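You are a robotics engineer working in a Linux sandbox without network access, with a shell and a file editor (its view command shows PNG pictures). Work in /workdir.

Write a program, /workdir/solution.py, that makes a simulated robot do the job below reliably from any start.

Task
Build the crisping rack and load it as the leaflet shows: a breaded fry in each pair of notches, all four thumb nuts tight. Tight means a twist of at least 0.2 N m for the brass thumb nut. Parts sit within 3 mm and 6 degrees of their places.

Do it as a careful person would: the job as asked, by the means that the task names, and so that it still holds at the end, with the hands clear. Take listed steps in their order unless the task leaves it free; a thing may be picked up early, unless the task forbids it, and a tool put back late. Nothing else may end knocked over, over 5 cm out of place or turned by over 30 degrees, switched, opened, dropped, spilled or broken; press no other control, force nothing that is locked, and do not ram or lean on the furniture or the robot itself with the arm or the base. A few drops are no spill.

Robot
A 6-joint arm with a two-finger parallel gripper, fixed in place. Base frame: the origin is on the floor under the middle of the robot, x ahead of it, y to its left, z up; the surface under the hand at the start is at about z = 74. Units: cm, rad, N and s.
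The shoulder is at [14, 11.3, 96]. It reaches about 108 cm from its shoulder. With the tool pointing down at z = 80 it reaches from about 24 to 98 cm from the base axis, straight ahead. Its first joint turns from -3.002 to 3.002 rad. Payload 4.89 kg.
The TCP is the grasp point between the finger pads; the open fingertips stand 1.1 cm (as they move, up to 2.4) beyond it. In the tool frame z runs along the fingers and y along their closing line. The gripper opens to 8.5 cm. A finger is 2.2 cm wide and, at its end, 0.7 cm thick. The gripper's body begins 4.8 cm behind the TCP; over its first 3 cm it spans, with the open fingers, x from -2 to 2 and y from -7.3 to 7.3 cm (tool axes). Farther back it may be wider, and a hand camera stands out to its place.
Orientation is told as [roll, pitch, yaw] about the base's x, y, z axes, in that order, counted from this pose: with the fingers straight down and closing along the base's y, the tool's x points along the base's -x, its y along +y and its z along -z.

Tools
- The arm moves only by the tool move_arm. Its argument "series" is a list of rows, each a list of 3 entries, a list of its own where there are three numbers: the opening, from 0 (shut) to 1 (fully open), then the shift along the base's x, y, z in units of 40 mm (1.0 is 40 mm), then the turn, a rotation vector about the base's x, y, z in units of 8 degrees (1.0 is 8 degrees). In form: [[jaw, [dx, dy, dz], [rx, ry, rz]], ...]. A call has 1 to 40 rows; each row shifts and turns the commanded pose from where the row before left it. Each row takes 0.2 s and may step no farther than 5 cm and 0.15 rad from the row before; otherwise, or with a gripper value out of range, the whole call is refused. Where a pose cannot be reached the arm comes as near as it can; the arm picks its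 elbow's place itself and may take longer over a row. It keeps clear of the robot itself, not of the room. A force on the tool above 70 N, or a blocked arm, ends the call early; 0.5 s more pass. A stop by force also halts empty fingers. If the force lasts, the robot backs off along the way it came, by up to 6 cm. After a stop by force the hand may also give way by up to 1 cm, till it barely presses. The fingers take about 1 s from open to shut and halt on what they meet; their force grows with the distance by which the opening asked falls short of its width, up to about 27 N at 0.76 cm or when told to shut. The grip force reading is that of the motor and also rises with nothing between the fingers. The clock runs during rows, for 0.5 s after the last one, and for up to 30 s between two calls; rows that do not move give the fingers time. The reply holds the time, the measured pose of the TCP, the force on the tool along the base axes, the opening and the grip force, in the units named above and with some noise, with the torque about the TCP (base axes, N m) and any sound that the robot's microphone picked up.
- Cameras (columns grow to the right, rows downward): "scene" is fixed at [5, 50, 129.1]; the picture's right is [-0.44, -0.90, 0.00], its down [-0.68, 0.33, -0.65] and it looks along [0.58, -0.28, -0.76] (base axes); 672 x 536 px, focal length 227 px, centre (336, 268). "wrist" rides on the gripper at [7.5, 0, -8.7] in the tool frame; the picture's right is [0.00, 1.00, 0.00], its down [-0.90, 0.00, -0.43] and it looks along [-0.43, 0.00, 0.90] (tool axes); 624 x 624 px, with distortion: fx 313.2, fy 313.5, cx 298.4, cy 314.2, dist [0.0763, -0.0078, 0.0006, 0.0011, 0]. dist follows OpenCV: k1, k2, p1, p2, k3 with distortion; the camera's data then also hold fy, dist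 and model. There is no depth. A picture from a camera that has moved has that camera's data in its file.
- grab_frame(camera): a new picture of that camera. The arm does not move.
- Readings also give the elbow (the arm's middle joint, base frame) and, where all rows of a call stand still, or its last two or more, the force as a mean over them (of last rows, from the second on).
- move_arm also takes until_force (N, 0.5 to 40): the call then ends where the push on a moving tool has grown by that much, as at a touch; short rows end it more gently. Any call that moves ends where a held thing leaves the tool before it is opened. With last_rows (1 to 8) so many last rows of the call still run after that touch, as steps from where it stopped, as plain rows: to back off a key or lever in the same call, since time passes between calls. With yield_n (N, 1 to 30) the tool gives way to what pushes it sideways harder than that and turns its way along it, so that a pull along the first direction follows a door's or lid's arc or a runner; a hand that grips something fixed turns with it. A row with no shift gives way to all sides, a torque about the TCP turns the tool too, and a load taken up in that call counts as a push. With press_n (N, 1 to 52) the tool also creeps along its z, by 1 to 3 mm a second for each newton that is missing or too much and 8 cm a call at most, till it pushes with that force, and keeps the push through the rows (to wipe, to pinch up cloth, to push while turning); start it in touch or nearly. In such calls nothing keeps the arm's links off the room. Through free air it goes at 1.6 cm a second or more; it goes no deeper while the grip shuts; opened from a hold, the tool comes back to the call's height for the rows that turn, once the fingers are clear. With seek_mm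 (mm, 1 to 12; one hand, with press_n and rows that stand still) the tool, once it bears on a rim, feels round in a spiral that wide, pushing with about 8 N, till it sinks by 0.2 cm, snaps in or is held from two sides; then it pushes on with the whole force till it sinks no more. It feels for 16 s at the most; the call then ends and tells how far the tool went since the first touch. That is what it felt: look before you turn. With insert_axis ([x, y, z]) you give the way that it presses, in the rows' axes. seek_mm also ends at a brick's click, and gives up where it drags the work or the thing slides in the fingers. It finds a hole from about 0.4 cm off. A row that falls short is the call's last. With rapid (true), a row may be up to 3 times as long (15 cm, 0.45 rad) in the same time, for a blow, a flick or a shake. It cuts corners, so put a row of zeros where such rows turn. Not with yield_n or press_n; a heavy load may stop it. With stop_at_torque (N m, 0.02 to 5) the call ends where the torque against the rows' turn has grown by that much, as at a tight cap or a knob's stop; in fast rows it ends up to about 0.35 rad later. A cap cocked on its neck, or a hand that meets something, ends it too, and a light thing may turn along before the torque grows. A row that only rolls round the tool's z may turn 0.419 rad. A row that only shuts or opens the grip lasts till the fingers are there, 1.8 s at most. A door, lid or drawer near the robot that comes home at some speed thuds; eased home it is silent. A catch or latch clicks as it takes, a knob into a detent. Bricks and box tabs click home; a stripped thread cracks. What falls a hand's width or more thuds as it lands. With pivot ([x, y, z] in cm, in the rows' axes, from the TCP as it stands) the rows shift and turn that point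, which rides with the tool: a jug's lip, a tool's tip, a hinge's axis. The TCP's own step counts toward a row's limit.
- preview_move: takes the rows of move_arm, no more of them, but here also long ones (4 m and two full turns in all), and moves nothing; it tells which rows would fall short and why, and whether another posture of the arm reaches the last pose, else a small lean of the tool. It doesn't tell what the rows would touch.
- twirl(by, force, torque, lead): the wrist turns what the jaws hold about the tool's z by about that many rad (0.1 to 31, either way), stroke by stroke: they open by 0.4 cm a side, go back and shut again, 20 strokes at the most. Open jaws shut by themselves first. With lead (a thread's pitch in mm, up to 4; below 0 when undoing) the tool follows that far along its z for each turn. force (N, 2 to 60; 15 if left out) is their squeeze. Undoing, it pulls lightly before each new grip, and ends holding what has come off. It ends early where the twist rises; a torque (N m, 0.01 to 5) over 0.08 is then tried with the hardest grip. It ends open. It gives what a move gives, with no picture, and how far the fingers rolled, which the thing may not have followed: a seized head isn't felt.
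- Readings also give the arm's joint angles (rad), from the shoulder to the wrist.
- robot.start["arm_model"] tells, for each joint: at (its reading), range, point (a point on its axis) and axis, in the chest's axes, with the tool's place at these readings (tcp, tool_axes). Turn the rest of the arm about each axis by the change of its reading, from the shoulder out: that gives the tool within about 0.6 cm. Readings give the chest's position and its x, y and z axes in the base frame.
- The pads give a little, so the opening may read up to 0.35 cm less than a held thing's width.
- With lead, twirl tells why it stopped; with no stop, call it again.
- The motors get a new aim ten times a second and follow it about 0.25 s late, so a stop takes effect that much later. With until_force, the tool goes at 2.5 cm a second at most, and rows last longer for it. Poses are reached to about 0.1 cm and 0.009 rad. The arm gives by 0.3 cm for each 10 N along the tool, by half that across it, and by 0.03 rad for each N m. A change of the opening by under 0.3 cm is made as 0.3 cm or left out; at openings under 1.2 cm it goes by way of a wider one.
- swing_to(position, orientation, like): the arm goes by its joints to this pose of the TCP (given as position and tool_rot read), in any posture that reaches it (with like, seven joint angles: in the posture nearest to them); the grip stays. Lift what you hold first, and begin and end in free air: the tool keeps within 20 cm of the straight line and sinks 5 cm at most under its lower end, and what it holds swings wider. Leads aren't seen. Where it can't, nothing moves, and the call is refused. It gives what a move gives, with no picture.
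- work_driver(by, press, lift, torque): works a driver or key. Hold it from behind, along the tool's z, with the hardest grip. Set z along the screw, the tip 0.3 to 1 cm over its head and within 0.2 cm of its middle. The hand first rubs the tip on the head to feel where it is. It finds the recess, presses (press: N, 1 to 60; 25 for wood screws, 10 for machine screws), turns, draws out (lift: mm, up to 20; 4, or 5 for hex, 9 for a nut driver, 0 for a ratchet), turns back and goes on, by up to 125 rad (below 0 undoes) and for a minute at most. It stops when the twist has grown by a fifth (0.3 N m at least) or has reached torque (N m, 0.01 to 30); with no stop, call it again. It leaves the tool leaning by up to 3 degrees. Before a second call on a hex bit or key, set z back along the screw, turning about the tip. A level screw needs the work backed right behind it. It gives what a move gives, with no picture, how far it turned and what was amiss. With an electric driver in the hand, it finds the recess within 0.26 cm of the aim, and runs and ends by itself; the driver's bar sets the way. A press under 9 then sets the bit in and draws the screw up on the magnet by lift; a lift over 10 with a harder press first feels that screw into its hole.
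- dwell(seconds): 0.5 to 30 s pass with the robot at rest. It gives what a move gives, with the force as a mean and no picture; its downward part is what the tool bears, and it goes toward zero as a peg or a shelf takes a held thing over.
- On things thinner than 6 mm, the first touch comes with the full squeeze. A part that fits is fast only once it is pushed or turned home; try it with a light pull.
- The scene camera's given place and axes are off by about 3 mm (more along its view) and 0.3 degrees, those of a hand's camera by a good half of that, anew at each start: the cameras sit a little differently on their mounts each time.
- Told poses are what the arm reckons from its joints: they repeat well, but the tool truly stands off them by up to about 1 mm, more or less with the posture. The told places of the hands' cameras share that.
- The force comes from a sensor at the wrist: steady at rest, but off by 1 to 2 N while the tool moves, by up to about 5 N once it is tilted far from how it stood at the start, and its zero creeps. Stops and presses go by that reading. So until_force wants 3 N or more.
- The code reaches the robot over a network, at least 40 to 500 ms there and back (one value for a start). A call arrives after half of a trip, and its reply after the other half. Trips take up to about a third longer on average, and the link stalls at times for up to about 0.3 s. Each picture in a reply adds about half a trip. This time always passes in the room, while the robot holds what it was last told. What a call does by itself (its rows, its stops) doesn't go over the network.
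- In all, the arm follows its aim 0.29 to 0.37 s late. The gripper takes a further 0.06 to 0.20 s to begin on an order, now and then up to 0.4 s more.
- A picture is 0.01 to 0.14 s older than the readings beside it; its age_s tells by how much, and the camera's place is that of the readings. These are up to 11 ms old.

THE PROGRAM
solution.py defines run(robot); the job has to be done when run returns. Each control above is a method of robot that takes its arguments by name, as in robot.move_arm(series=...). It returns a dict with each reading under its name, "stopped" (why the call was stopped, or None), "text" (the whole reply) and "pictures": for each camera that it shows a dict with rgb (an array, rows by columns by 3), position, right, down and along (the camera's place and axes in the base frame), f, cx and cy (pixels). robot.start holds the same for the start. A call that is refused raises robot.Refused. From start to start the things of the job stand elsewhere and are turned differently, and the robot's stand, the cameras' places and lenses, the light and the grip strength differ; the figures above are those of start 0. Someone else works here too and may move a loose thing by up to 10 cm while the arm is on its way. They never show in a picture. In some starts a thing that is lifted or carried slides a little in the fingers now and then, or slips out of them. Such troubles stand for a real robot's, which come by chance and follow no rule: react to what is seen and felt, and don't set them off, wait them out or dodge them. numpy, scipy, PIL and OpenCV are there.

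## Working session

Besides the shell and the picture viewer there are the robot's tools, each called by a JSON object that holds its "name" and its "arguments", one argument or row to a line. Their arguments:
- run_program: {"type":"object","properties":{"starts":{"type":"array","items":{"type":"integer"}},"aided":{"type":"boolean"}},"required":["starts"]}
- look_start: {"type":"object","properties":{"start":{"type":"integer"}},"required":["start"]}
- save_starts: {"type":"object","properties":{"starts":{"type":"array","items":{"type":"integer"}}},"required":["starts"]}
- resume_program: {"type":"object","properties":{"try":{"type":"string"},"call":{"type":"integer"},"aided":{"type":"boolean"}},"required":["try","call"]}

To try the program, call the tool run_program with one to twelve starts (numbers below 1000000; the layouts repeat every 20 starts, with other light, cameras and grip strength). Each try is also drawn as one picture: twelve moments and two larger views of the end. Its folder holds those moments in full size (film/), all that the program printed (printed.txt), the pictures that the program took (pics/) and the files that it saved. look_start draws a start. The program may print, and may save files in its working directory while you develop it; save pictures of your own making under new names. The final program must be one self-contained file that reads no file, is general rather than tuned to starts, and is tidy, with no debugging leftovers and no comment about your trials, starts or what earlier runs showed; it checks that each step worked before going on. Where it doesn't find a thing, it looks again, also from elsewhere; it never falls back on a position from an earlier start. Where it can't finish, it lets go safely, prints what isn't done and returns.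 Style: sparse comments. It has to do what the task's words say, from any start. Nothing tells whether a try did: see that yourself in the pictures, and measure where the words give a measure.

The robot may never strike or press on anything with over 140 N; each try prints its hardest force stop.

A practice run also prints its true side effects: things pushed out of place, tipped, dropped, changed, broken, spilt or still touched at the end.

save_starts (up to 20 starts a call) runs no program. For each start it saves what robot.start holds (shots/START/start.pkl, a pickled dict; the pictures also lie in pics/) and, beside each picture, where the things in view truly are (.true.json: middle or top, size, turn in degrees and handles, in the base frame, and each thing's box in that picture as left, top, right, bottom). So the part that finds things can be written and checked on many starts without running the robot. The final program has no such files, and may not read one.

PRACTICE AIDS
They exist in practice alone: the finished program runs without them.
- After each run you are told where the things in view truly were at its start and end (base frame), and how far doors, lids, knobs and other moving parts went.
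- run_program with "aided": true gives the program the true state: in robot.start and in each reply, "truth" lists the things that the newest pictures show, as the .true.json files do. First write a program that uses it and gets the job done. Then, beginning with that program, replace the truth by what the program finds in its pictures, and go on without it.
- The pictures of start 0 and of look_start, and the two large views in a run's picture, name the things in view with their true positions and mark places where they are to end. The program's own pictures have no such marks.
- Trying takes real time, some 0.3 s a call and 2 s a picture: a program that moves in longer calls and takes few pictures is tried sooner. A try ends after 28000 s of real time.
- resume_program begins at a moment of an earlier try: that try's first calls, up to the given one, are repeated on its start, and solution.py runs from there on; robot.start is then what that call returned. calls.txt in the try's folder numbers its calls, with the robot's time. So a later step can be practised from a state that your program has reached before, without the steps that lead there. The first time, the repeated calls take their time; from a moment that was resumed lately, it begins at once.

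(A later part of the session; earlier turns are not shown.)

```bash
cd /workdir && sed -n 420,900p solution.py
```

```text
          Outline(ring(0.38, 1.88), fall(-LIGHT), 0.04, 16, rough=0.08)]
FALLEN_SPACER = [Outline(barrel(0.93, 4.0)[:, ::-1], fade(RED), 0.03, 60, rough=0.1)]
NUT = [Outline(ring(1.38, 0.78), fall(YELLOW, LIGHT), 0.025, 48, rough=0.07),
       Outline(ring(0.31, 0.78), fall(-LIGHT), 0.04, 24)]
UPTURNED_NUT = [Outline(ring(1.38, 0.22), fall(YELLOW, LIGHT), 0.025, 48, rough=0.07),
                Outline(ring(0.43, 0.78), fall(-LIGHT), 0.04, 24)]
FRY = fry_outlines(fade(YELLOW))
FRY_OVER_PAN = fry_outlines(fall(YELLOW))
FLAT = np.array([0.6, 0.6, 0, 0, 0, 0.1])
SLOPING = np.array([0.6, 0.6, 0.6, 0, 0.06, 0.05])


def calibrate(views, pan):
    """The hand camera's error on its mount, and the pan's pose, from views of the pan's rim."""
    mount_error, arm_error = [0.15, 0.15, 0.25] + [0.003] * 3, [0.03] * 3 + [0.0006] * 3
    spread = np.array(mount_error + [0.5, 0.5, 0, 0, 0, 0.03] + arm_error * len(views))
    x = np.zeros(len(spread))

    def misses(y):
        for view, own in zip(views, y[12:].reshape(-1, 6)):
            view.remount(nudge(y[:6] + own))
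        return np.concatenate([e.misses(pan @ nudge(y[6:12])) for e in edges])

    for reach in (7, 4, 2, 2):
        edges = [Edges(view, PAN, pan @ nudge(x[6:12]), reach) for view in views]
        x = settle(misses, edges, x, spread, reach)
    weights = np.concatenate([e.weights for e in edges])
    return nudge(x[:6]), pan @ nudge(x[6:12]), weights @ (np.abs(misses(x)) < 0.9) / max(len(weights), 1)


def blobs(mask, points, least, most):
    """The places that each connected patch of a plan covers, for areas in this range (cm2)."""
    cell = apart(points[0, 0], points[0, 1])
    count, labels, stats, _ = cv2.connectedComponentsWithStats(mask.astype(np.uint8))
    for k in range(1, count):
        x, y, w, h, area = stats[k]
        if least <= area * cell ** 2 <= most:
            yield points[y:y + h, x:x + w][labels[y:y + h, x:x + w] == k]


def oblong(points):
    """Middle, direction of the long side, length and width."""
    middle, (a, b), angle = cv2.minAreaRect(points[:, :2].astype(np.float32))
    return np.array(middle), np.radians(angle + 90 * (b > a)), max(a, b), min(a, b)


def ground(view, z, cell):
    """A plan of what lies below the hand camera; for the scene camera, of all that the arm reaches."""
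    if view.tool is None:
        return view.plan((20, 0), z, 190, cell)
    return view.plan(view.hit([view.centre - (0, 30)], z)[0], z, min(3.0 * (view.eye[2] - z), 110.0), cell)


def find_pan(view):
    """Looks for a blue oblong of the pan's size with no blue just round it."""
    cell = 0.5
    points, rgb, shown = ground(view, TABLE + 1.6, cell)
    blue = (shown * np.where(tint(rgb, BLUE) > 0.08, 1, -1)).astype(np.float32)
    grid = np.stack(np.meshgrid(*[np.arange(-37, 38) * cell] * 2, [0.0]), -1)[:, :, 0]
    guesses = []
    for yaw in np.arange(0, np.pi, 0.08):
        outside = (np.abs(apply(pose(yaw=-yaw), grid)[..., :2]) - (14.5, 8.5)).max(-1)
        band = np.where(np.abs(outside) < 1.2, -np.sign(outside), 0)
        score = cv2.filter2D(blue, -1, (band - band.mean()).astype(np.float32), borderType=cv2.BORDER_CONSTANT)
        best = np.unravel_index(score.argmax(), score.shape)
        guesses.append((score[best], at_height(pose(points[best], yaw), TABLE)))
    guesses.sort(key=lambda g: -g[0])
    fits = [fit([view], PAN, T, [1, 1, 0, 0, 0, 0.1], 1.2) for _, T in guesses[:6]]
    T, support, seen = max(fits, key=lambda f: f[1] * f[2])
    return T if support > 0.55 and support * seen > 0.42 else None


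def holes(view, z):
    """Dark spots with a lighter ring round them."""
    points, rgb, shown = ground(view, z, 0.1)
    light = cv2.GaussianBlur((rgb @ LIGHT).astype(np.float32), (0, 0), 1.0) + 10
    hoop = np.zeros((15, 15), np.uint8)
    cv2.circle(hoop, (7, 7), 7, 1)
    depth = cv2.erode(light, hoop) / light * cv2.erode(shown.astype(np.uint8), hoop)
    peaks = (depth > 1.2) & (depth == cv2.dilate(depth, np.ones((11, 11))))
    return points[peaks][np.argsort(-depth[peaks])[:40]]


def colour_at(view, T, points, cue):
    rgb = view.sample(view.project(apply(T, points)))
    return float(np.median(tint(rgb, cue))), float(np.median(rgb @ LIGHT))


def find_rails(view, kind):
    for a, b in itertools.combinations(holes(view, kind.level + 0.8), 2):
        if abs(apart(a, b) - 23) < 0.7:
            d = b - a
            guess = at_height(pose((a + b) / 2, np.arctan2(d[1], d[0])), kind.level)
            T, support, seen = fit([view], kind.outlines, guess, FLAT, 0.25)
            if support > 0.72 and seen > 0.6:
                yield T, support


def edge_field(view, z, cell):
    """A plan of the edges as complex numbers, their angles doubled so that it doesn't matter which side is lighter."""
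    points, rgb, shown = ground(view, z, cell / 3)
    light = np.log(rgb @ LIGHT + 15).astype(np.float32)
    slope = cv2.Sobel(light, -1, 1, 0) + 1j * cv2.Sobel(light, -1, 0, 1)
    field = slope ** 2 / (np.abs(slope) ** 2 + 0.06) * cv2.erode(shown.astype(np.uint8), np.ones((5, 5)))
    return points[1::3, 1::3], ndimage.uniform_filter(field, 3)[1::3, 1::3]


def find_stray_rails(view, kind):
    """Matches the rail's edges at all turns and at several heights, as it may lie on other things."""
    cell, yaws = 0.3, np.arange(0, 2 * np.pi, 0.05)
    at, along = (np.concatenate(x) @ [1, 1j, 0] for x in zip(*(o.trace(1000 * UP, np.eye(4)) for o in kind.outlines)))
    peaks = []
    for z in kind.level + np.array([0, 1.3, 2.8, 4.5]):
        points, field = edge_field(view, z + 0.8, cell)
        n = fft.next_fast_len(len(field) + 20)
        spectrum, scores = fft.fft2(field.astype(np.complex64), (n, n)), []
        for turn in np.exp(1j * yaws):
            pattern, cells = np.zeros((n, n), np.complex64), np.round(at * turn / cell)
            np.add.at(pattern, (cells.imag.astype(int), cells.real.astype(int)), -(along * turn) ** 2 / len(at))
            scores.append(fft.ifft2(spectrum * fft.fft2(pattern).conj()).real[:len(field), :len(field)])
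        best, which = np.max(scores, 0), np.argmax(scores, 0)
        peaks += [(best[i, j], at_height(pose(points[i, j], yaws[which[i, j]]), z))
                  for i, j in np.argwhere((best > 0.2) & (best == ndimage.maximum_filter(best, 9)))]
    for _, guess in sorted(peaks, key=lambda peak: -peak[0])[:20]:
        T, support, seen = fit([view], kind.outlines, guess, SLOPING, 0.6)
        if support > 0.78 and seen > 0.7 and T[2, 3] - 11.5 * abs(T[2, 0]) > kind.level - 0.8:
            yield T, support


def find_nuts(view, kind):
    for p in holes(view, kind.level + 0.78):
        T, support, seen = fit([view], kind.outlines, at_height(pose(p), kind.level), FLAT * [1, 1, 0, 0, 0, 0], 0.25)
        yellow, light = colour_at(view, T, ring(1.15, 0.5), YELLOW)
        if support > 0.8 and seen > 0.7 and (yellow > 0.08 or light > 200):
            yield T, support


def find_tipped_nuts(view, kind):
    points, rgb, shown = ground(view, kind.level, 0.15)
    brass = cv2.morphologyEx((shown & (tint(rgb, YELLOW) > 0.15)).astype(np.uint8), cv2.MORPH_CLOSE, np.ones((7, 7)))
    for patch in blobs(brass, points, 2.0, 11):
        middle = np.r_[oblong(patch)[0], kind.level]
        T, support, seen = max((fit([view], kind.outlines, pose(middle, yaw), FLAT * [1, 1, 0, 0, 0, 3], 0.5)
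                                for yaw in np.arange(12) * np.pi / 6), key=lambda f: f[1])
        if support > 0.55 and seen > 0.7:
            yield T, support


def red_patches(view, z):
    points, rgb, shown = ground(view, z, 0.15)
    return blobs(shown & (tint(rgb, RED) > 0.12) & (tint(rgb, RED) > 1.3 * tint(rgb, YELLOW)), points, 1.0, 18)


def find_spacers(view, kind):
    for patch in red_patches(view, kind.level):
        guess = pose([*oblong(patch)[0], kind.level])
        T, support, seen = fit([view], kind.outlines, guess, FLAT * [1, 1, 0, 0, 0, 0], 0.5)
        if support > 0.68 and seen > 0.7:
            yield T, support


def find_fallen_spacers(view, kind):
    for patch in red_patches(view, kind.level):
        middle, yaw, _, _ = oblong(patch)
        T, support, seen = max((fit([view], kind.outlines, pose([*middle, kind.level], yaw + turn), FLAT, 0.5)
                                for turn in (-0.4, 0, 0.4)), key=lambda f: f[1])
        if support > 0.7 and seen > 0.8:
            yield T, support


def find_fries(view, kind):
    points, rgb, shown = ground(view, kind.level, 0.15)
    mask = cv2.morphologyEx((shown & (tint(rgb, YELLOW) > 0.06)).astype(np.uint8), cv2.MORPH_OPEN, np.ones((5, 5)))
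    for patch in blobs(mask, points, 10, 55):
        middle, yaw, length, breadth = oblong(patch)
        if 9 < length < 14.5 and breadth < 4.5:
            T, support, seen = fit([view], kind.outlines, pose([*middle, kind.level], yaw), FLAT, 0.5)
            if support > 0.62 and seen > 0.8:
                yield T, support


def triangulate(views):
    """Places of the features that two of these views share."""
    sift, seen = cv2.SIFT_create(1500, contrastThreshold=0.025), []
    for view in views:
        spots, marks = sift.detectAndCompute((view.rgb @ LIGHT).clip(0, 255).astype(np.uint8), view.free)
        if len(spots) > 2:
            seen.append((view.eye, view.rays([s.pt for s in spots]), marks))
    places = [np.zeros((0, 3))]
    for (a, rays_a, marks_a), (b, rays_b, marks_b) in itertools.combinations(seen, 2):
        matches = cv2.BFMatcher().knnMatch(marks_a, marks_b, 2)
        pairs = [(m.queryIdx, m.trainIdx) for m, other in matches if m.distance < 0.8 * other.distance]
        i, j = np.array(pairs, int).reshape(-1, 2).T
        u, w = rays_a[i], rays_b[j]
        n = np.cross(u, w)
        sine = np.linalg.norm(n, axis=1) + 1e-6
        s = (np.cross(b - a, w) * n).sum(1) / sine ** 2
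        places.append((a + u * s[:, None])[(sine > 0.14) & (s > 8) & (np.abs(n @ (b - a)) < 0.003 * s * sine)])
    return np.concatenate(places)


class Leaflet:
    """The board that leans on the table, as a wedge. Its frame has x along its foot and y behind it."""
    WIDTH, HEIGHT = 42.0, 30.5

    def __init__(self, points, views):
        middle = points.mean(0)
        normal = np.linalg.svd(points - middle, full_matrices=False)[2][2]
        normal *= np.sign(normal[2])
        self.front = unit(normal * [1, 1, 0])
        self.lean = np.arcsin(normal[2])
        foot = middle + (self.front * np.tan(self.lean) - UP) * (middle[2] - TABLE)
        self.frame = pose(foot, np.arctan2(self.front[0], -self.front[1]))
        top, depth = self.HEIGHT * np.cos(self.lean), self.HEIGHT * np.sin(self.lean)
        self.ends = self.find_ends(apply(inv(self.frame), points)[:, 0], np.array([0, depth, top]), views)
        face = [(x, s * depth, s * top) for x in np.linspace(*self.ends, 40) for s in np.linspace(0, 1, 24)]
        sides = [(x, y, s * top) for x in self.ends for s in np.linspace(0, 1, 18)
                 for y in np.arange(s * depth, depth + 8, 1.5)]
        self.points = apply(self.frame, face + sides)

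    def find_ends(self, along, side, views):
        """Where the white face gives way to what is behind it; failing that, as far out as it could."""
        least, most = np.sort(np.percentile(along, [97, 3]) - (self.WIDTH, 0))
        starts = np.arange(least - 2, most + 2, 0.2)
        edge = np.linspace(0.03, 0.97, 30)[:, None] * side + starts[:, None, None] * [1, 0, 0]
        score = np.zeros(len(starts))
        for view, (x, out) in itertools.product(views, ((0, -0.35), (self.WIDTH, 0.35))):
            a, b = (view.project(apply(self.frame, edge + (x + d, 0, 0))) for d in (-out, out))
            inner, outer = view.sample(a) @ LIGHT, view.sample(b) @ LIGHT
            score += (((inner - outer) / (inner + outer + 30)).clip(-0.1, 0.2) * view.shows(a) * view.shows(b)).sum(1)
        if score.max() > 4:
            least = most = starts[score.argmax()]
        return least - 0.2, most + self.WIDTH + 0.2

    def hides(self, eye, p):
        a, b = apply(inv(self.frame @ pose(roll=-self.lean)), [eye, p])
        return a[1] < 0 < b[1] and self.ends[0] < np.interp(0, (a[1], b[1]), (a[0], b[0])) < self.ends[1]


def find_leaflet(views):
    points = triangulate(views)
    points = points[points[:, 2] > TABLE + 2]
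    if len(points) < 40:
        return None
    trios = points[np.random.default_rng(0).integers(len(points), size=(400, 3))]
    normals = unit(np.cross(trios[:, 1] - trios[:, 0], trios[:, 2] - trios[:, 0]))
    on = np.abs(((points - trios[:, :1]) * normals[:, None]).sum(-1)) < 0.3
    on &= (np.abs(np.abs(normals[:, 2:]) - 0.5) < 0.25)
    best = on[on.sum(1).argmax()]
    return Leaflet(points[best], views) if best.sum() >= 30 else None


class Arm:
    """Turns poses into rows, and keeps track of the commanded pose."""

    def __init__(self, robot):
        self.robot = robot
        self.reply = robot.start
        model = robot.start["arm_model"]
        joints, axes = np.array(model["point"]), np.array(model["axis"])
        self.hub = joints[0] + robot.start["chest position"]
        self.side = abs((joints[5] - joints[0]) @ axes[1])
        flat = joints - np.outer(joints @ axes[1], axes[1])
        self.span = np.linalg.norm(flat[3] - flat[1]) + np.linalg.norm(flat[4] - flat[3])
        self.link = abs((joints[6] - joints[5]) @ axes[5])
        self.stem = abs((model["tcp"] - joints[5]) @ axes[6])
        self.opening = self.gap
        self.forget()

    @property
    def gap(self):
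        return self.reply["finger_gap"]

    @property
    def measured(self):
        roll, pitch, yaw = self.reply["tool_rot"]
        T = pose(self.reply["position"], yaw, pitch, roll)
        T[:3, :3] = T[:3, :3] @ FINGERS_DOWN
        return T

    @property
    def dropped(self):
        return "left the tool" in (self.reply["stopped"] or "")

    def forget(self):
        self.aim = self.measured
        self.agreed = 1

    def polar(self, p):
        d = np.asarray(p)[:2] - self.hub[:2]
        return np.hypot(*d), np.arctan2(d[1], d[0])

    def swing(self, T):
        """The first joint's angle at this pose, and the wrist's place."""
        wrist = T[:3, 3] - T[:3, 2] * self.stem
        r, azimuth = self.polar(wrist)
        return azimuth - np.arcsin(min(1.0, self.side / max(r, 1e-6))), wrist

    def roll(self, T):
        return wrap(yaw_of(T) - self.swing(T)[0])

    def strain(self, T):
        """A cost that favours a mildly turned last joint, and the wrist on the robot's side of the hand."""
        return 0.35 * abs(self.roll(T)) + 0.08 * (self.polar(self.swing(T)[1])[0] - self.polar(T[:3, 3])[0])

    def joints(self, T):
        """Where the two middle joints of the wrist and the forearm's end are at this pose."""
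        turn, wrist = self.swing(T)
        across = heading(turn + np.pi / 2)
        knuckle = wrist - self.link * unit(np.cross(T[:3, 2], across))
        return np.array([wrist, knuckle, knuckle - self.side * across])

    def slack(self, T):
        """How far inside its reach the arm is at this pose; below zero it is outside."""
        wrist, _, forearm = self.joints(T)
        return min(self.span - 1.5 - np.linalg.norm(forearm - self.hub), self.polar(T[:3, 3])[0] - 27.5,
                   self.polar(wrist)[0] - 27.5 - 5 * np.hypot(*T[:2, 2]), 20.0 * (2.95 - abs(self.roll(T))))

    def between(self, A, B, shares):
        """Poses on the way from A to B, which curves round the shoulder and turns as the last joint allows."""
        turn = self.roll(B) - self.roll(A) + wrap(self.swing(B)[0] - self.swing(A)[0])
        a, b = (pose(yaw=-yaw_of(T))[:3, :3] @ T[:3, :3] for T in (A, B))
        tilt = Rotation.from_matrix(b @ a.T).as_rotvec()
        start, end = (np.array([*self.polar(T[:3, 3]), T[2, 3] - self.hub[2]]) for T in (A, B))
        way = []
        for s in shares:
            radius, azimuth, z = start + s * (end - start)
            T = pose(self.hub + radius * heading(azimuth) + z * UP, yaw_of(A) + s * turn)
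            T[:3, :3] = T[:3, :3] @ Rotation.from_rotvec(s * tilt).as_matrix() @ a
            way.append(T)
        return way, np.linalg.norm((end - start) * (1, max(start[0], end[0]), 1)), abs(turn) + np.linalg.norm(tilt)

    def leg(self, A, B, step):
        _, length, turn = self.between(A, B, [])
        rows = max(length / step, turn / 0.13)
        if rows <= 2 or step < 1:
            n = max(1, int(np.ceil(rows)))
            return self.between(A, B, np.arange(1, n + 1) / n)[0]
        pace = np.array([0.4] + [1.0] * int(np.ceil(rows - 0.8)) + [0.4])
        return self.between(A, B, np.cumsum(pace) / pace.sum())[0]

    def series(self, start, way):
        rows = []
        for A, B in zip([start] + way, way):
            turn = Rotation.from_matrix(B[:3, :3] @ A[:3, :3].T).as_rotvec()
            rows.append([min(1.0, self.opening / FULL_GAP), ((B[:3, 3] - A[:3, 3]) / 4).tolist(),
                         (turn / np.radians(8)).tolist()])
        return rows

    def move(self, *goals, step=4.0, opening=None, rest=0, **options):
        """Goes through the goals; tells whether it got to the last."""
        if opening is not None:
            self.opening = opening
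        way = []
        for goal in goals:
            way += self.leg(way[-1] if way else self.aim, goal, step)
        way += [way[-1] if way else self.aim] * rest
        for k in range(0, len(way), 40):
            part = way[k:k + 40]
            start = self.aim
            self.reply = self.robot.move_arm(series=self.series(start, part), **options)
            miss = self.measured[:3, 3] - part[-1][:3, 3]
            twist = Rotation.from_matrix(self.measured[:3, :3] @ part[-1][:3, :3].T).as_rotvec()
            stopped = self.reply["stopped"]
            if stopped and "on the row's line" in stopped and len(goals) == 1:
                line = unit(part[-1][:3, 3] - start[:3, 3])
                self.aim = shifted(part[-1], line * (miss @ line))
                return False
            if stopped or "short" in self.reply["text"] or np.linalg.norm(miss) > 0.8 or np.linalg.norm(twist) > 0.05:
                self.forget()
                return False
            self.aim = part[-1]
            if not options and np.linalg.norm(miss) < 0.3 and goals:
                # Readings scatter about the commanded pose, so their running mean tells it.
                self.agreed = min(self.agreed + 1, 8)
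                self.aim = shifted(self.aim, miss / self.agreed)
                self.aim[:3, :3] = Rotation.from_rotvec(twist / self.agreed).as_matrix() @ self.aim[:3, :3]
        return True

    def grip(self, opening):
        self.move(opening=opening, rest=3)
        return self.gap

    def twirl(self, **options):
        """Tells how far the fingers rolled, and whether the twist stopped them."""
        self.reply = self.robot.twirl(force=15.0, **options)
        self.forget()
        self.opening = self.gap
        return abs(self.reply.get("fingers rolled", 0.0)), "rose" in (self.reply["stopped"] or "")


class Kind:
    """A sort of part as it lies: its half sizes, its width at the grip, and the fingertips' height over its foot.

    One that has fallen over becomes another kind when it is tipped. Each of its tips is a turn of the hand from
    its x axis and the pitch, in the frame so turned, of the side that is to come up. A rail is rolled about its
    length instead, till it topples by itself. Doubt is a handicap for outlines that fit other kinds too.
    One with a length may also be taken by its ends.
    """

    def __init__(self, name, outlines, finder, half, width, toe, squeeze=0.0, floor=TABLE,
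                 becomes=None, tips=(), roll=None, doubt=0.0, length=None):
        self.name, self.outlines, self.finder, self.half = name, outlines, finder, np.array(half)
        self.width, self.toe, self.squeeze, self.level = width, toe, squeeze, floor + half[2]
        self.becomes, self.tips, self.roll, self.doubt = becomes, tips, roll, doubt
        self.grips = [(turn, width) for turn in (ALL_ROUND if half[0] == half[1] else (0, np.pi))]
        self.grips += [(turn, length) for turn in (QUARTER, -QUARTER) if length]
        self.part = becomes.part if becomes else self
        self.round, self.long = half[0] == half[1], half[0] > 10
        if self.round:
            self.skin = np.concatenate([ring(half[0], z, n=12) for z in np.linspace(-half[2], half[2], 5)])
        else:
            along = np.linspace(-half[0], half[0], int(3 * half[0]))
            self.skin = box(along, (-width / 2, 0, width / 2), (-half[2], half[2]))
        if self.long:
            self.skin = np.r_[self.skin, box((-12, -11, 11, 12), (-half[1], half[1]), (-half[2], half[2]))]
        self.offsets = [(0,)] + [(-s * half[0], s * half[0]) for s in (0.35, 0.7) if half[0] >= 2 and not squeeze]


QUARTER = np.pi / 2
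ALL_ROUND = np.arange(24) * np.pi / 12
RAILS = Kind("rail", RAIL, find_rails, (12.55, 1.05, 0.9), 1.4, 0.3)
FRIES = Kind("fry", FRY, find_fries, (5.5, 0.9, 0.9), 1.8, 0.35, squeeze=1.54, floor=TABLE + 0.4)
SPACERS = Kind("spacer", SPACER, find_spacers, (0.95, 0.95, 2.0), 1.9, 1.4)
NUTS = Kind("thumb nut", NUT, find_nuts, (1.4, 1.4, 0.78), 2.8, 0.35)
FALLEN_SPACERS = Kind("fallen spacer", FALLEN_SPACER, find_fallen_spacers, (2.0, 0.95, 0.95), 1.9, 0.2,
                      becomes=SPACERS, tips=list(itertools.product((0, np.pi), (QUARTER, -QUARTER))), length=4.0)
NUTS_ON_EDGE = Kind("nut on edge", tipped_nut_outlines(QUARTER), find_tipped_nuts, (0.78, 1.4, 1.4), 2.8, 0.2,
                    becomes=NUTS, tips=[(0, QUARTER), (np.pi, -QUARTER)], length=1.56)
LEANING_NUTS = Kind("leaning nut", tipped_nut_outlines(0.73), find_tipped_nuts, (1.5, 1.4, 1.09), 2.8, 0.2,
                    becomes=NUTS, tips=[(0, 0.73), (np.pi, -0.73)])
UPTURNED_NUTS = Kind("upturned nut", UPTURNED_NUT, find_nuts, (1.4, 1.4, 0.78), 2.8, 0.15,
                     becomes=NUTS_ON_EDGE, tips=[(turn, QUARTER) for turn in ALL_ROUND])
TOPPLING_RAILS = Kind("toppling rail", None, None, (12.55, 1.4, 1.35), 2.2, 0.6, becomes=RAILS, roll=0.0)
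STRAY_RAILS = Kind("stray rail", RAIL, find_stray_rails, (12.55, 1.05, 0.9), 1.4, 0.5,
                   becomes=RAILS, roll=0.0, doubt=0.05)
FALLEN_RAILS = Kind("fallen rail", FALLEN_RAIL, find_stray_rails, (12.55, 0.9, 1.05), 1.8, 1.0,
                    becomes=TOPPLING_RAILS, roll=0.92)
UPTURNED_RAILS = Kind("upturned rail", UPTURNED_RAIL, find_stray_rails, (12.55, 1.05, 0.9), 1.4, 0.9,
                      becomes=TOPPLING_RAILS, roll=0.98, doubt=0.25)
KINDS = [RAILS, FRIES, SPACERS, NUTS, FALLEN_SPACERS, NUTS_ON_EDGE, LEANING_NUTS, UPTURNED_NUTS,
         STRAY_RAILS, FALLEN_RAILS, UPTURNED_RAILS]
LEANS = [(0,), (0.15, -0.15), (0.3, -0.3), (0.45, -0.45), (0.6, -0.6), (-0.75,), (-0.9,)]

# The leaflet's steps, each with its places in the pan's frame.
LOWER_RAILS, UPPER_RAILS = ([pose((0, v, z)) for v in (-3.6, 3.6)] for z in (3.1, 8.9))
LOWER_FRIES, UPPER_FRIES = ([pose((u, 0, z), QUARTER) for u in NOTCHES] for z in (3.9, 9.7))
STEPS = [("lower rails", RAILS, LOWER_RAILS),
         ("lower fries", FRIES, LOWER_FRIES),
         ("spacers", SPACERS, [pose((u, v, 6.0)) for u, v in POSTS]),
         ("upper rails", RAILS, UPPER_RAILS),
         ("thumb nuts", NUTS, [pose((u, v, 10.58)) for u, v in POSTS]),
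         ("upper fries", FRIES, UPPER_FRIES)]
CRUISE = TABLE + POST_TOP + 1.2
PAN_SKIN = np.concatenate([box(np.linspace(-14.5, 14.5, 40), (-8.5, -8.0, 8.0, 8.5), (0.9, 1.85)),
                           box((-14.5, -14.0, 14.0, 14.5), np.linspace(-8.5, 8.5, 24), (0.9, 1.85))]
                          + [ring(0.3, z, post, 4) for post in POSTS for z in np.linspace(0.5, POST_TOP, 16)])
UPPER_HAND = [((-4, 4), (-4, 4), (-20, -7.3)), ((-2, 2), (-7.3, 7.3), (-11, -7.8)), ((0, 10), (-3, 3), (-13, -7.3))]
UPPER_CORNERS = np.concatenate([box(*ranges) for ranges in UPPER_HAND])


class Thing:
    def __init__(self, kind, T, late=False, on_rack=False):
        self.kind, self.T, self.late, self.on_rack, self.sightings = kind, T, late, on_rack, 0

    @property
    def place(self):
        return self.T[:3, 3]

    @property
    def roll(self):
        """How far a rail is to be rolled. One that doesn't lie flat on the table is only moved there."""
        return (self.kind.roll or 0.0) * (self.place[2] < self.kind.level + 0.35)

    def update(self, kind, T):
        roll = np.arctan2(T[2, 1], T[2, 2])
        kind, T = TOPPLING_RAILS if abs(roll) > 0.3 else kind, T @ pose(roll=-roll)
        if kind is STRAY_RAILS and abs(T[2, 3] - kind.level) + 11.5 * abs(T[2, 0]) < 0.4:
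            kind, T = RAILS, at_height(pose(T[:3, 3], yaw_of(T)), kind.level)
        self.kind, self.T, self.sightings = kind, T, self.sightings + 1
```

```bash
cd /workdir && sed -n 900,1240p solution.py
```

```text
    def shuts_out(self, kind, T):
        """Whether a part of this kind can't lie at that pose as well."""
        if kind.long and self.kind.long:
            ends = apply(inv(self.T) @ T, [(-8, 0, 0), (8, 0, 0)])
            return np.abs(ends[:, 1]).max() < 1.5 and abs(ends[:, 0].mean()) < 20
        if self.kind is FRIES and kind.part is NUTS:
            return (np.abs(apply(inv(self.T), T[:3, 3])[:2]) < (6.0, 1.8)).all()
        return kind.long == self.kind.long and apart(self.place, T[:3, 3]) < (1.6 if kind is self.kind else 2.3)


# A grasp: the tool's pose, the part's width there, the kind and pose that it is taken as, and the fingers' opening.
Grasp = collections.namedtuple("Grasp", "tool width kind frame gap cost", defaults=(None, None))


def box_distance(points, boxes):
    low, high = np.array(boxes, float).transpose(2, 0, 1)
    outside = np.maximum(low - points[:, None], points[:, None] - high)
    distance = np.linalg.norm(outside.clip(0), axis=2) + outside.max(2).clip(None, 0)
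    return distance.min(initial=20.0)


def grasp_pose(kind, T, yaw, lean):
    z = T[2, 3] - kind.half[2] + kind.toe + tip_reach(0) * np.cos(lean) + 1.1 * abs(np.sin(lean))
    return tool_pose(at_height(T, z)[:3, 3] - 1.4 * np.sin(lean) * heading(yaw), yaw, lean)


def tipping_pose(kind, T, yaw, tip):
    """A leaning grasp from which the pads clear the table both before and after the part is tipped.

    The hand leans less towards its camera than away from it.
    """
    angle = abs(tip)
    lean = angle * (0.605 if tip > 0 else 0.395)
    up = kind.toe - kind.half[2] + 1.1 * np.sin(lean)
    ahead = (up * np.cos(angle) + kind.becomes.half[2] - kind.toe - 1.1 * np.sin(angle - lean)) / np.sin(angle)
    P = tool_pose(T[:3, 3] + up * UP - np.sign(tip) * ahead * heading(yaw), yaw, -np.sign(tip) * lean)
    return shifted(P, -tip_reach(0) * P[:3, 2])


def grasps(thing):
    """Groups of grasps, the better ones first."""
    kind, T, yaw = thing.kind, thing.T, yaw_of(thing.T)
    yield [Grasp(tipping_pose(kind, T, yaw + turn, tip), kind.width, kind.becomes, T @ pose(yaw=turn, pitch=tip))
           for turn, tip in kind.tips]
    taken_as = kind if kind.roll is None else kind.becomes
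    for offsets, leans in itertools.product(kind.offsets, LEANS):
        yield [Grasp(grasp_pose(kind, T @ pose((x, 0, 0)), yaw + turn, lean), width, taken_as,
                     T @ pose(yaw=turn * kind.round, roll=-thing.roll))
               for x in offsets for lean in leans for turn, width in kind.grips if x == 0 or width == kind.width]


def lean_of(T):
    return np.arcsin(T[:3, 2] @ heading(yaw_of(T)))


def best_fit(view, outlines, guess, offsets, spread, reach):
    """The best of the fits from several starts about the guess, with a liking for those near it."""
    def merit(found):
        change = inv(guess) @ found[0] - np.eye(4)
        return found[1] - 0.08 * (np.linalg.norm(change[:3, 3]) + 2 * np.linalg.norm(change[:3, :3]))
    return max((fit([view], outlines, guess @ offset, spread, reach) for offset in offsets), key=merit)


class Job:
    def __init__(self, robot):
        self.robot = robot
        self.arm = Arm(robot)
        self.camera = inv(self.arm.measured) @ camera_pose(robot.start["pictures"]["wrist"])
        self.mount = np.eye(4)
        self.pan = self.leaflet = None
        self.loose, self.built, self.table, self.failed, self.lookalikes = [], [], [], [], []
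        self.kind = self.held = self.taken_at = None
        self.handled = collections.defaultdict(list)

    # Seeing

    def look(self):
        picture = self.robot.grab_frame(camera="wrist")["pictures"]["wrist"]
        return View(picture, camera_pose(picture) @ inv(self.camera), self.arm.gap, self.mount)

    def look_out(self, *poses):
        """A view from one of these poses, drawn back as far as the reach and the leaflet need."""
        self.rise()
        if not self.kind:
            self.arm.opening = FULL_GAP
        T = min(map(self.within_reach, poses), key=lambda P: abs(self.arm.roll(P)) - 2 * min(self.room(P), 2.0))
        while self.room(T) < 1.0:
            T = shifted(T, self.leaflet.front + UP)
        self.travel(self.raised(T))
        return self.look()

    def look_from(self, azimuth, radius, z, turn=0.0):
        spot = at_height(pose(self.arm.hub + max(radius, 41.0) * heading(azimuth)), z)[:3, 3]
        return self.look_out(tool_pose(spot, azimuth + turn))

    def look_down_on(self, T, height, yaws, beyond=5.5):
        """A view with the hand so far beyond this place, and the camera nearly over it."""
        return self.look_out(*[tool_pose(T[:3, 3] + height * UP + beyond * heading(yaw), yaw) for yaw in yaws])

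    def spot_pan(self):
        """Finds the pan, and gives the view of it from above."""
        guess = find_pan(View(self.robot.grab_frame(camera="scene")["pictures"]["scene"]))
        spots = [self.arm.polar(T[:3, 3]) for T in (guess, self.pan, self.arm.aim) if T is not None]
        spots += [(55.0, spots[0][1] + turn) for turn in (0.45, -0.45, 0.9, -0.9)]
        for radius, azimuth in spots:
            view = self.look_from(azimuth, radius + 6 * bool(self.built), TABLE + 34)
            found = find_pan(view)
            if found is not None:
                if self.pan is not None and abs(wrap(yaw_of(found) - yaw_of(self.pan))) > np.pi / 2:
                    found = found @ pose(yaw=np.pi)
                self.pan = found
                return view
        raise Trouble("the pan isn't to be seen")

    def survey(self):
        for _ in range(3):
            views = [self.spot_pan()]
            r, a = self.arm.polar(self.pan[:3, 3])
            views += [self.look_from(a, r, TABLE + z, turn) for z, turn in ((29, 1.57), (30, 2.6), (29, -1.9), (19, 0))]
            views += [self.look_from(a + side, r + out, TABLE + 34)
                      for side, out in ((-0.4, 10), (-0.4, -10), (0.42, -12), (0.42, 10))]
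            self.mount, self.pan, agreed = calibrate(views, self.pan)
            if agreed > 0.8:
                break
        else:
            raise Trouble("the views of the pan don't agree")
        self.leaflet = find_leaflet(views)
        for view in views:
            self.take_stock(view)

    def solids(self):
        feet = [apply(self.pan @ pose((*post, 1.1)), barrel(1.2, 2.2)) for post in POSTS]
        return feet + [apply(self.pan @ slot, kind.skin) for kind, slot in self.built]

    def in_pan(self, p):
        return (np.abs(apply(inv(self.pan), p)[:2]) < (14.5, 8.5)).all()

    def take_stock(self, view, part=None):
        """Notes the loose parts in this view, and fallen ones of this sort; gives those that it saw."""
        clear, seen = view.past(self.solids()), []
        built = [Thing(kind, self.pan @ slot) for kind, slot in self.built if kind.long]
        finds = [(support - kind.doubt - 0.05 * (kind is not kind.part), kind, T)
                 for kind in KINDS if kind.part in (kind, part)
                 for T, support in kind.finder(view if kind.long and kind.becomes else clear, kind)]
        for _, kind, T in sorted(finds, key=lambda f: -f[0]):
            p = T[:3, 3]
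            if self.leaflet and self.leaflet.hides(view.eye, p) or self.in_pan(p) and kind.part is not part:
                continue
            if kind.becomes and (all(apart(p, q) > 25 for q in self.handled[part])
                                 or any(apart(p, q) < 2.5 for q in self.lookalikes)):
                continue
            rivals = seen + [t for t in built if abs(t.place[2] - p[2]) < 1.5]
            rivals += [t for t in self.loose if t.kind is FRIES and kind.tips]
            if any(t.shuts_out(kind, T) for t in rivals):
                continue
            thing = next((t for t in self.loose if t.kind.part is kind.part and apart(t.place, p) < 1.6), None)
            if thing is None:
                thing = Thing(kind, T, late=kind.part is part)
                self.loose.append(thing)
            on_floor = self.in_pan(p) and kind.roll is None
            thing.update(kind, shifted(T, on_floor * PAN_FLOOR * (view.eye - p) / (view.eye - p)[2]))
            seen.append(thing)
            if thing.sightings == 2 and kind in (RAILS, SPACERS, NUTS):
                self.table.append(apply(T, kind.skin))
        return seen

    def search(self, part, everywhere=True):
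        """Looks round the hand, then over the table, till the known parts of this sort have changed."""
        r, a = self.arm.polar(self.pan[:3, 3])
        here, towards = self.arm.polar(self.arm.aim[:3, 3])
        spots = [(towards, here + 4, TABLE + 21, 0.0), (towards, here, TABLE + 28, 2.4)]
        if everywhere:
            spots += [(a + side, r + out, TABLE + z, turn) for z, turn in ((30, 0.0), (24, 1.5), (24, -1.5))
                      for side, out in ((0.42, 10), (0.42, -18), (0, -22), (-0.4, -18), (-0.4, 12), (0, 12), (0, 0))]
        known, seen = list(self.loose), []
        for spot in spots:
            seen += self.take_stock(self.look_from(*spot), part)
            if any(t.kind.part is part and t not in known for t in seen):
                return True
        if everywhere:
            self.loose = [t for t in self.loose if t in seen or t.on_rack or t.kind.part is not part]
        return len(self.loose) < len(known)

    def follow_pan(self, view):
        """Measures the pan anew; tells whether its sides and its ends are both about where they were."""
        view = view.past(self.solids() + ([apply(view.tool @ self.held, self.kind.skin)] if self.kind else []))
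        T, _, _ = fit([view], PAN, self.pan, [0.3, 0.3, 0, 0, 0, 0.02], 0.6)
        found, seen = np.array([Edges(view, [outline], T, 2).support(T) for outline in PAN]).T
        if found.sum() < 18 or (found < 0.45 * seen - 2).any():
            return False
        self.pan = T
        return True

    def see_held(self, view):
        """Measures the held part anew, as it may have slid; tells whether it is still in the fingers."""
        slides = [pose((x, 0, z), pitch=pitch) for x in np.linspace(-1.2, 1.2, 9) for z in (0, -0.35, -0.7)
                  for pitch in ((0,) if self.kind is NUTS else (0, -0.08, 0.08, -0.17, 0.17))]
        spread = [0.2, 0.1, 0.15, 0.002, 0.03, 0 if self.kind.round else 0.005]
        outlines = HELD_RAIL if self.kind is RAILS else self.kind.outlines
        T, support, _ = best_fit(view, outlines, view.tool @ self.held, slides, spread, 0.2)
        slid = np.linalg.norm(apply(T - view.tool @ self.held, self.kind.skin), axis=1).max()
        # A fry is seen nearly end on, so only a clear slide is believed.
        if support > 0.5 and (self.kind is not FRIES or slid > 0.35):
            self.held = inv(view.tool) @ T
        return support > 0.5

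    def seated(self, view, kind, slot):
        """Whether this view shows the part in its place, and its pose if it shows it at all."""
        self.follow_pan(view)
        goal = self.pan @ slot
        if kind is FRIES:
            outlines, spread, play, least = FRY_OVER_PAN, [0.4, 0.2, 0, 0, 0, 0.03], 0.21, 0.7
        else:
            outlines, spread, play, least = kind.outlines, [0.1, 0.1, 0.4, 0, 0, 0], 0.35, 0.5
        T, support, _ = fit([view], outlines, goal, spread, 0.5)
        if support < least:
            offsets = [pose((0, 0, z)) for z in np.arange(0, POST_TOP + 1 - slot[2, 3], 0.5)]
            if kind is FRIES:
                offsets = [pose((x, y, 0), yaw)
                           for x in np.arange(-3, 3.1, 0.75) for y in (-1.2, 0, 1.2) for yaw in (-0.2, 0, 0.2)]
            T, support, _ = best_fit(view, outlines, goal, offsets, spread, 0.5)
        if support < least:
            return False, None
        return np.linalg.norm(T[:3, 3] - goal[:3, 3]) < play and abs(wrap(yaw_of(T) - yaw_of(goal))) < 0.08, T

    # Moving

    def obstacles(self, without=None):
        points = [apply(self.pan, PAN_SKIN)] + [apply(self.pan @ slot, kind.skin) for kind, slot in self.built]
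        points += [apply(t.T, t.kind.skin) for t in self.loose if t is not without]
        return np.concatenate(points + ([self.leaflet.points] if self.leaflet else []))

    def clearance(self, T, gap, points):
        """How far the hand and the wrist stay from these points and, above the fingers, from the table."""
        near, joints = apply(inv(T), points), self.arm.joints(T)
        return min(box_distance(near[(np.abs(near[:, :2]) < 14).all(1)], hand_boxes(gap) + UPPER_HAND),
                   np.linalg.norm(points - joints[:, None], axis=2).min() - 6.0,
                   joints[:, 2].min() - TABLE - 7.0, apply(T, UPPER_CORNERS)[:, 2].min() - TABLE)

    def room(self, T):
        """How far the arm, the hand and its load stay from the leaflet."""
        if self.leaflet is None:
            return 20.0
        room = self.clearance(T, self.arm.opening, self.leaflet.points)
        if self.kind:
            load = apply(inv(T @ self.held), self.leaflet.points)
            room = min(room, box_distance(load, [np.outer(self.kind.half, (-1, 1))]))
        return room

    def within_reach(self, T, slack=0.4):
        for _ in range(60):
            radius, azimuth = self.arm.polar(T[:3, 3])
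            if self.arm.slack(T) >= slack or 42 < radius < 45:
                break
            T = shifted(T, heading(azimuth) * np.sign(43 - radius))
        return T

    def raised(self, T):
        """This pose, lifted till the hand and its load pass over the posts."""
        corners = [box(*ranges) for ranges in hand_boxes(self.arm.opening)] + [UPPER_CORNERS]
        if self.kind:
            corners.append(apply(self.held, self.kind.skin))
        return shifted(T, UP * max(0.0, CRUISE - apply(T, np.concatenate(corners))[:, 2].min()))

    def rise(self):
        start = self.arm.aim
        top = self.raised(start)
        if top[2, 3] - start[2, 3] > 0.4:
            way = [top] if self.arm.slack(top) > 0 else [shifted(start, 4 * UP), self.within_reach(top)]
            self.arm.move(*way, step=2.0)

    def travel(self, goal, opening=None):
        self.rise()
        if self.kind and self.arm.dropped:
            return
        start, ways = self.arm.aim, []
        front = self.leaflet.front if self.leaflet else np.zeros(3)
        for a, b in sorted(itertools.product((0, 6, 12, 20), repeat=2), key=sum):
            way = [shifted(start, a * front)] * (a > 0) + [shifted(goal, b * front)] * (b > 0) + [goal]
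            poses = [T for A, B in zip([start] + way, way) for T in self.arm.between(A, B, np.linspace(0.1, 1, 10))[0]]
            ways.append((min(min(map(self.room, poses)), 2.5 + 10 * min(map(self.arm.slack, poses))), way))
            if ways[-1][0] > min(2.5, self.room(start), self.room(goal)) - 0.1:
                break
        self.arm.move(*max(ways, key=lambda w: w[0])[1], step=3.5, opening=opening, rest=1)

    def lower(self, goal, force):
        """Goes to the goal by feel; tells how far short of it the hand was stopped."""
        if self.arm.move(goal, step=0.5, until_force=force):
            return 0.0
        return self.arm.measured[2, 3] - goal[2, 3]

    # Handling

    def turns_for(self, kind, held, goal, points, count):
        """Turns about the vertical with which a part held this way can be set at the goal, with their costs."""
        options = []
        for turn in np.linspace(0, 2 * np.pi, 2 if kind.half[0] > 2 else count, endpoint=False):
            T = goal @ pose(yaw=turn) @ inv(held)
            clear = self.clearance(T, kind.width + 1.0, points)
            if min(self.arm.slack(T), self.arm.slack(at_height(T, CRUISE + 4.5))) > 0 and clear > 0.1:
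                sideways = count == 4 and abs(np.cos(turn)) > 0.5 and kind.round
                options.append((self.arm.strain(T) + sideways + 2 * max(0, 0.6 - clear), turn))
        return sorted(options)

    def grasp_for(self, thing, slot):
        """The best grasp that also serves at this place, or None."""
        kind, points = thing.kind, self.obstacles(thing)
        for group in grasps(thing):
            options, turns = [], {}
            for grasp in group:
                T = grasp.tool
                if min(self.arm.slack(T), self.arm.slack(shifted(T, 4.5 * UP))) < 0.2:
                    continue
                held = inv(T) @ grasp.frame
                hold = tuple(held[:3].round(2).flat)
                if hold not in turns:
                    anywhere = kind.becomes or slot is None
                    turns[hold] = [(0, 0)] if anywhere else self.turns_for(kind, held, self.pan @ slot, points, 4)
                failures = sum(apart(F[:3, 3], T[:3, 3]) < 1.5 and abs(F[:3, 1] @ T[:3, 1]) > 0.8 for F in self.failed)
                if failures > 1 and kind is not FRIES:
                    continue
                for play in (1.5, 0.8) if turns[hold] else ():
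                    clear = self.clearance(T, grasp.width + play, points)
                    if clear > 0.1:
                        cost = 8 * abs(lean_of(T)) + self.arm.strain(T) + 3 * max(0, 1.2 - clear) - 1.8 * play
                        cost += turns[hold][0][0] + 0.5 * abs(held[0, 3]) * kind.long + 4 * failures
                        options.append(grasp._replace(gap=grasp.width + play, cost=cost))
            for grasp in sorted(options, key=lambda g: g.cost):
                if all(self.clearance(shifted(grasp.tool, z * UP), grasp.gap, points) > 0 for z in (2, 4, 7)):
                    return grasp
        return None

    def urgency(self, thing):
        """Parts that have gone astray come first, but a rail that needs room on the table to be rolled comes last."""
        return -1 if thing.roll else bool(thing.kind.becomes) + self.in_pan(thing.place) + 0.4 * thing.late

    def choose(self, part, slots):
        options = []
        for thing in [t for t in self.loose if t.kind.part is part]:
            def distance(slot):
```

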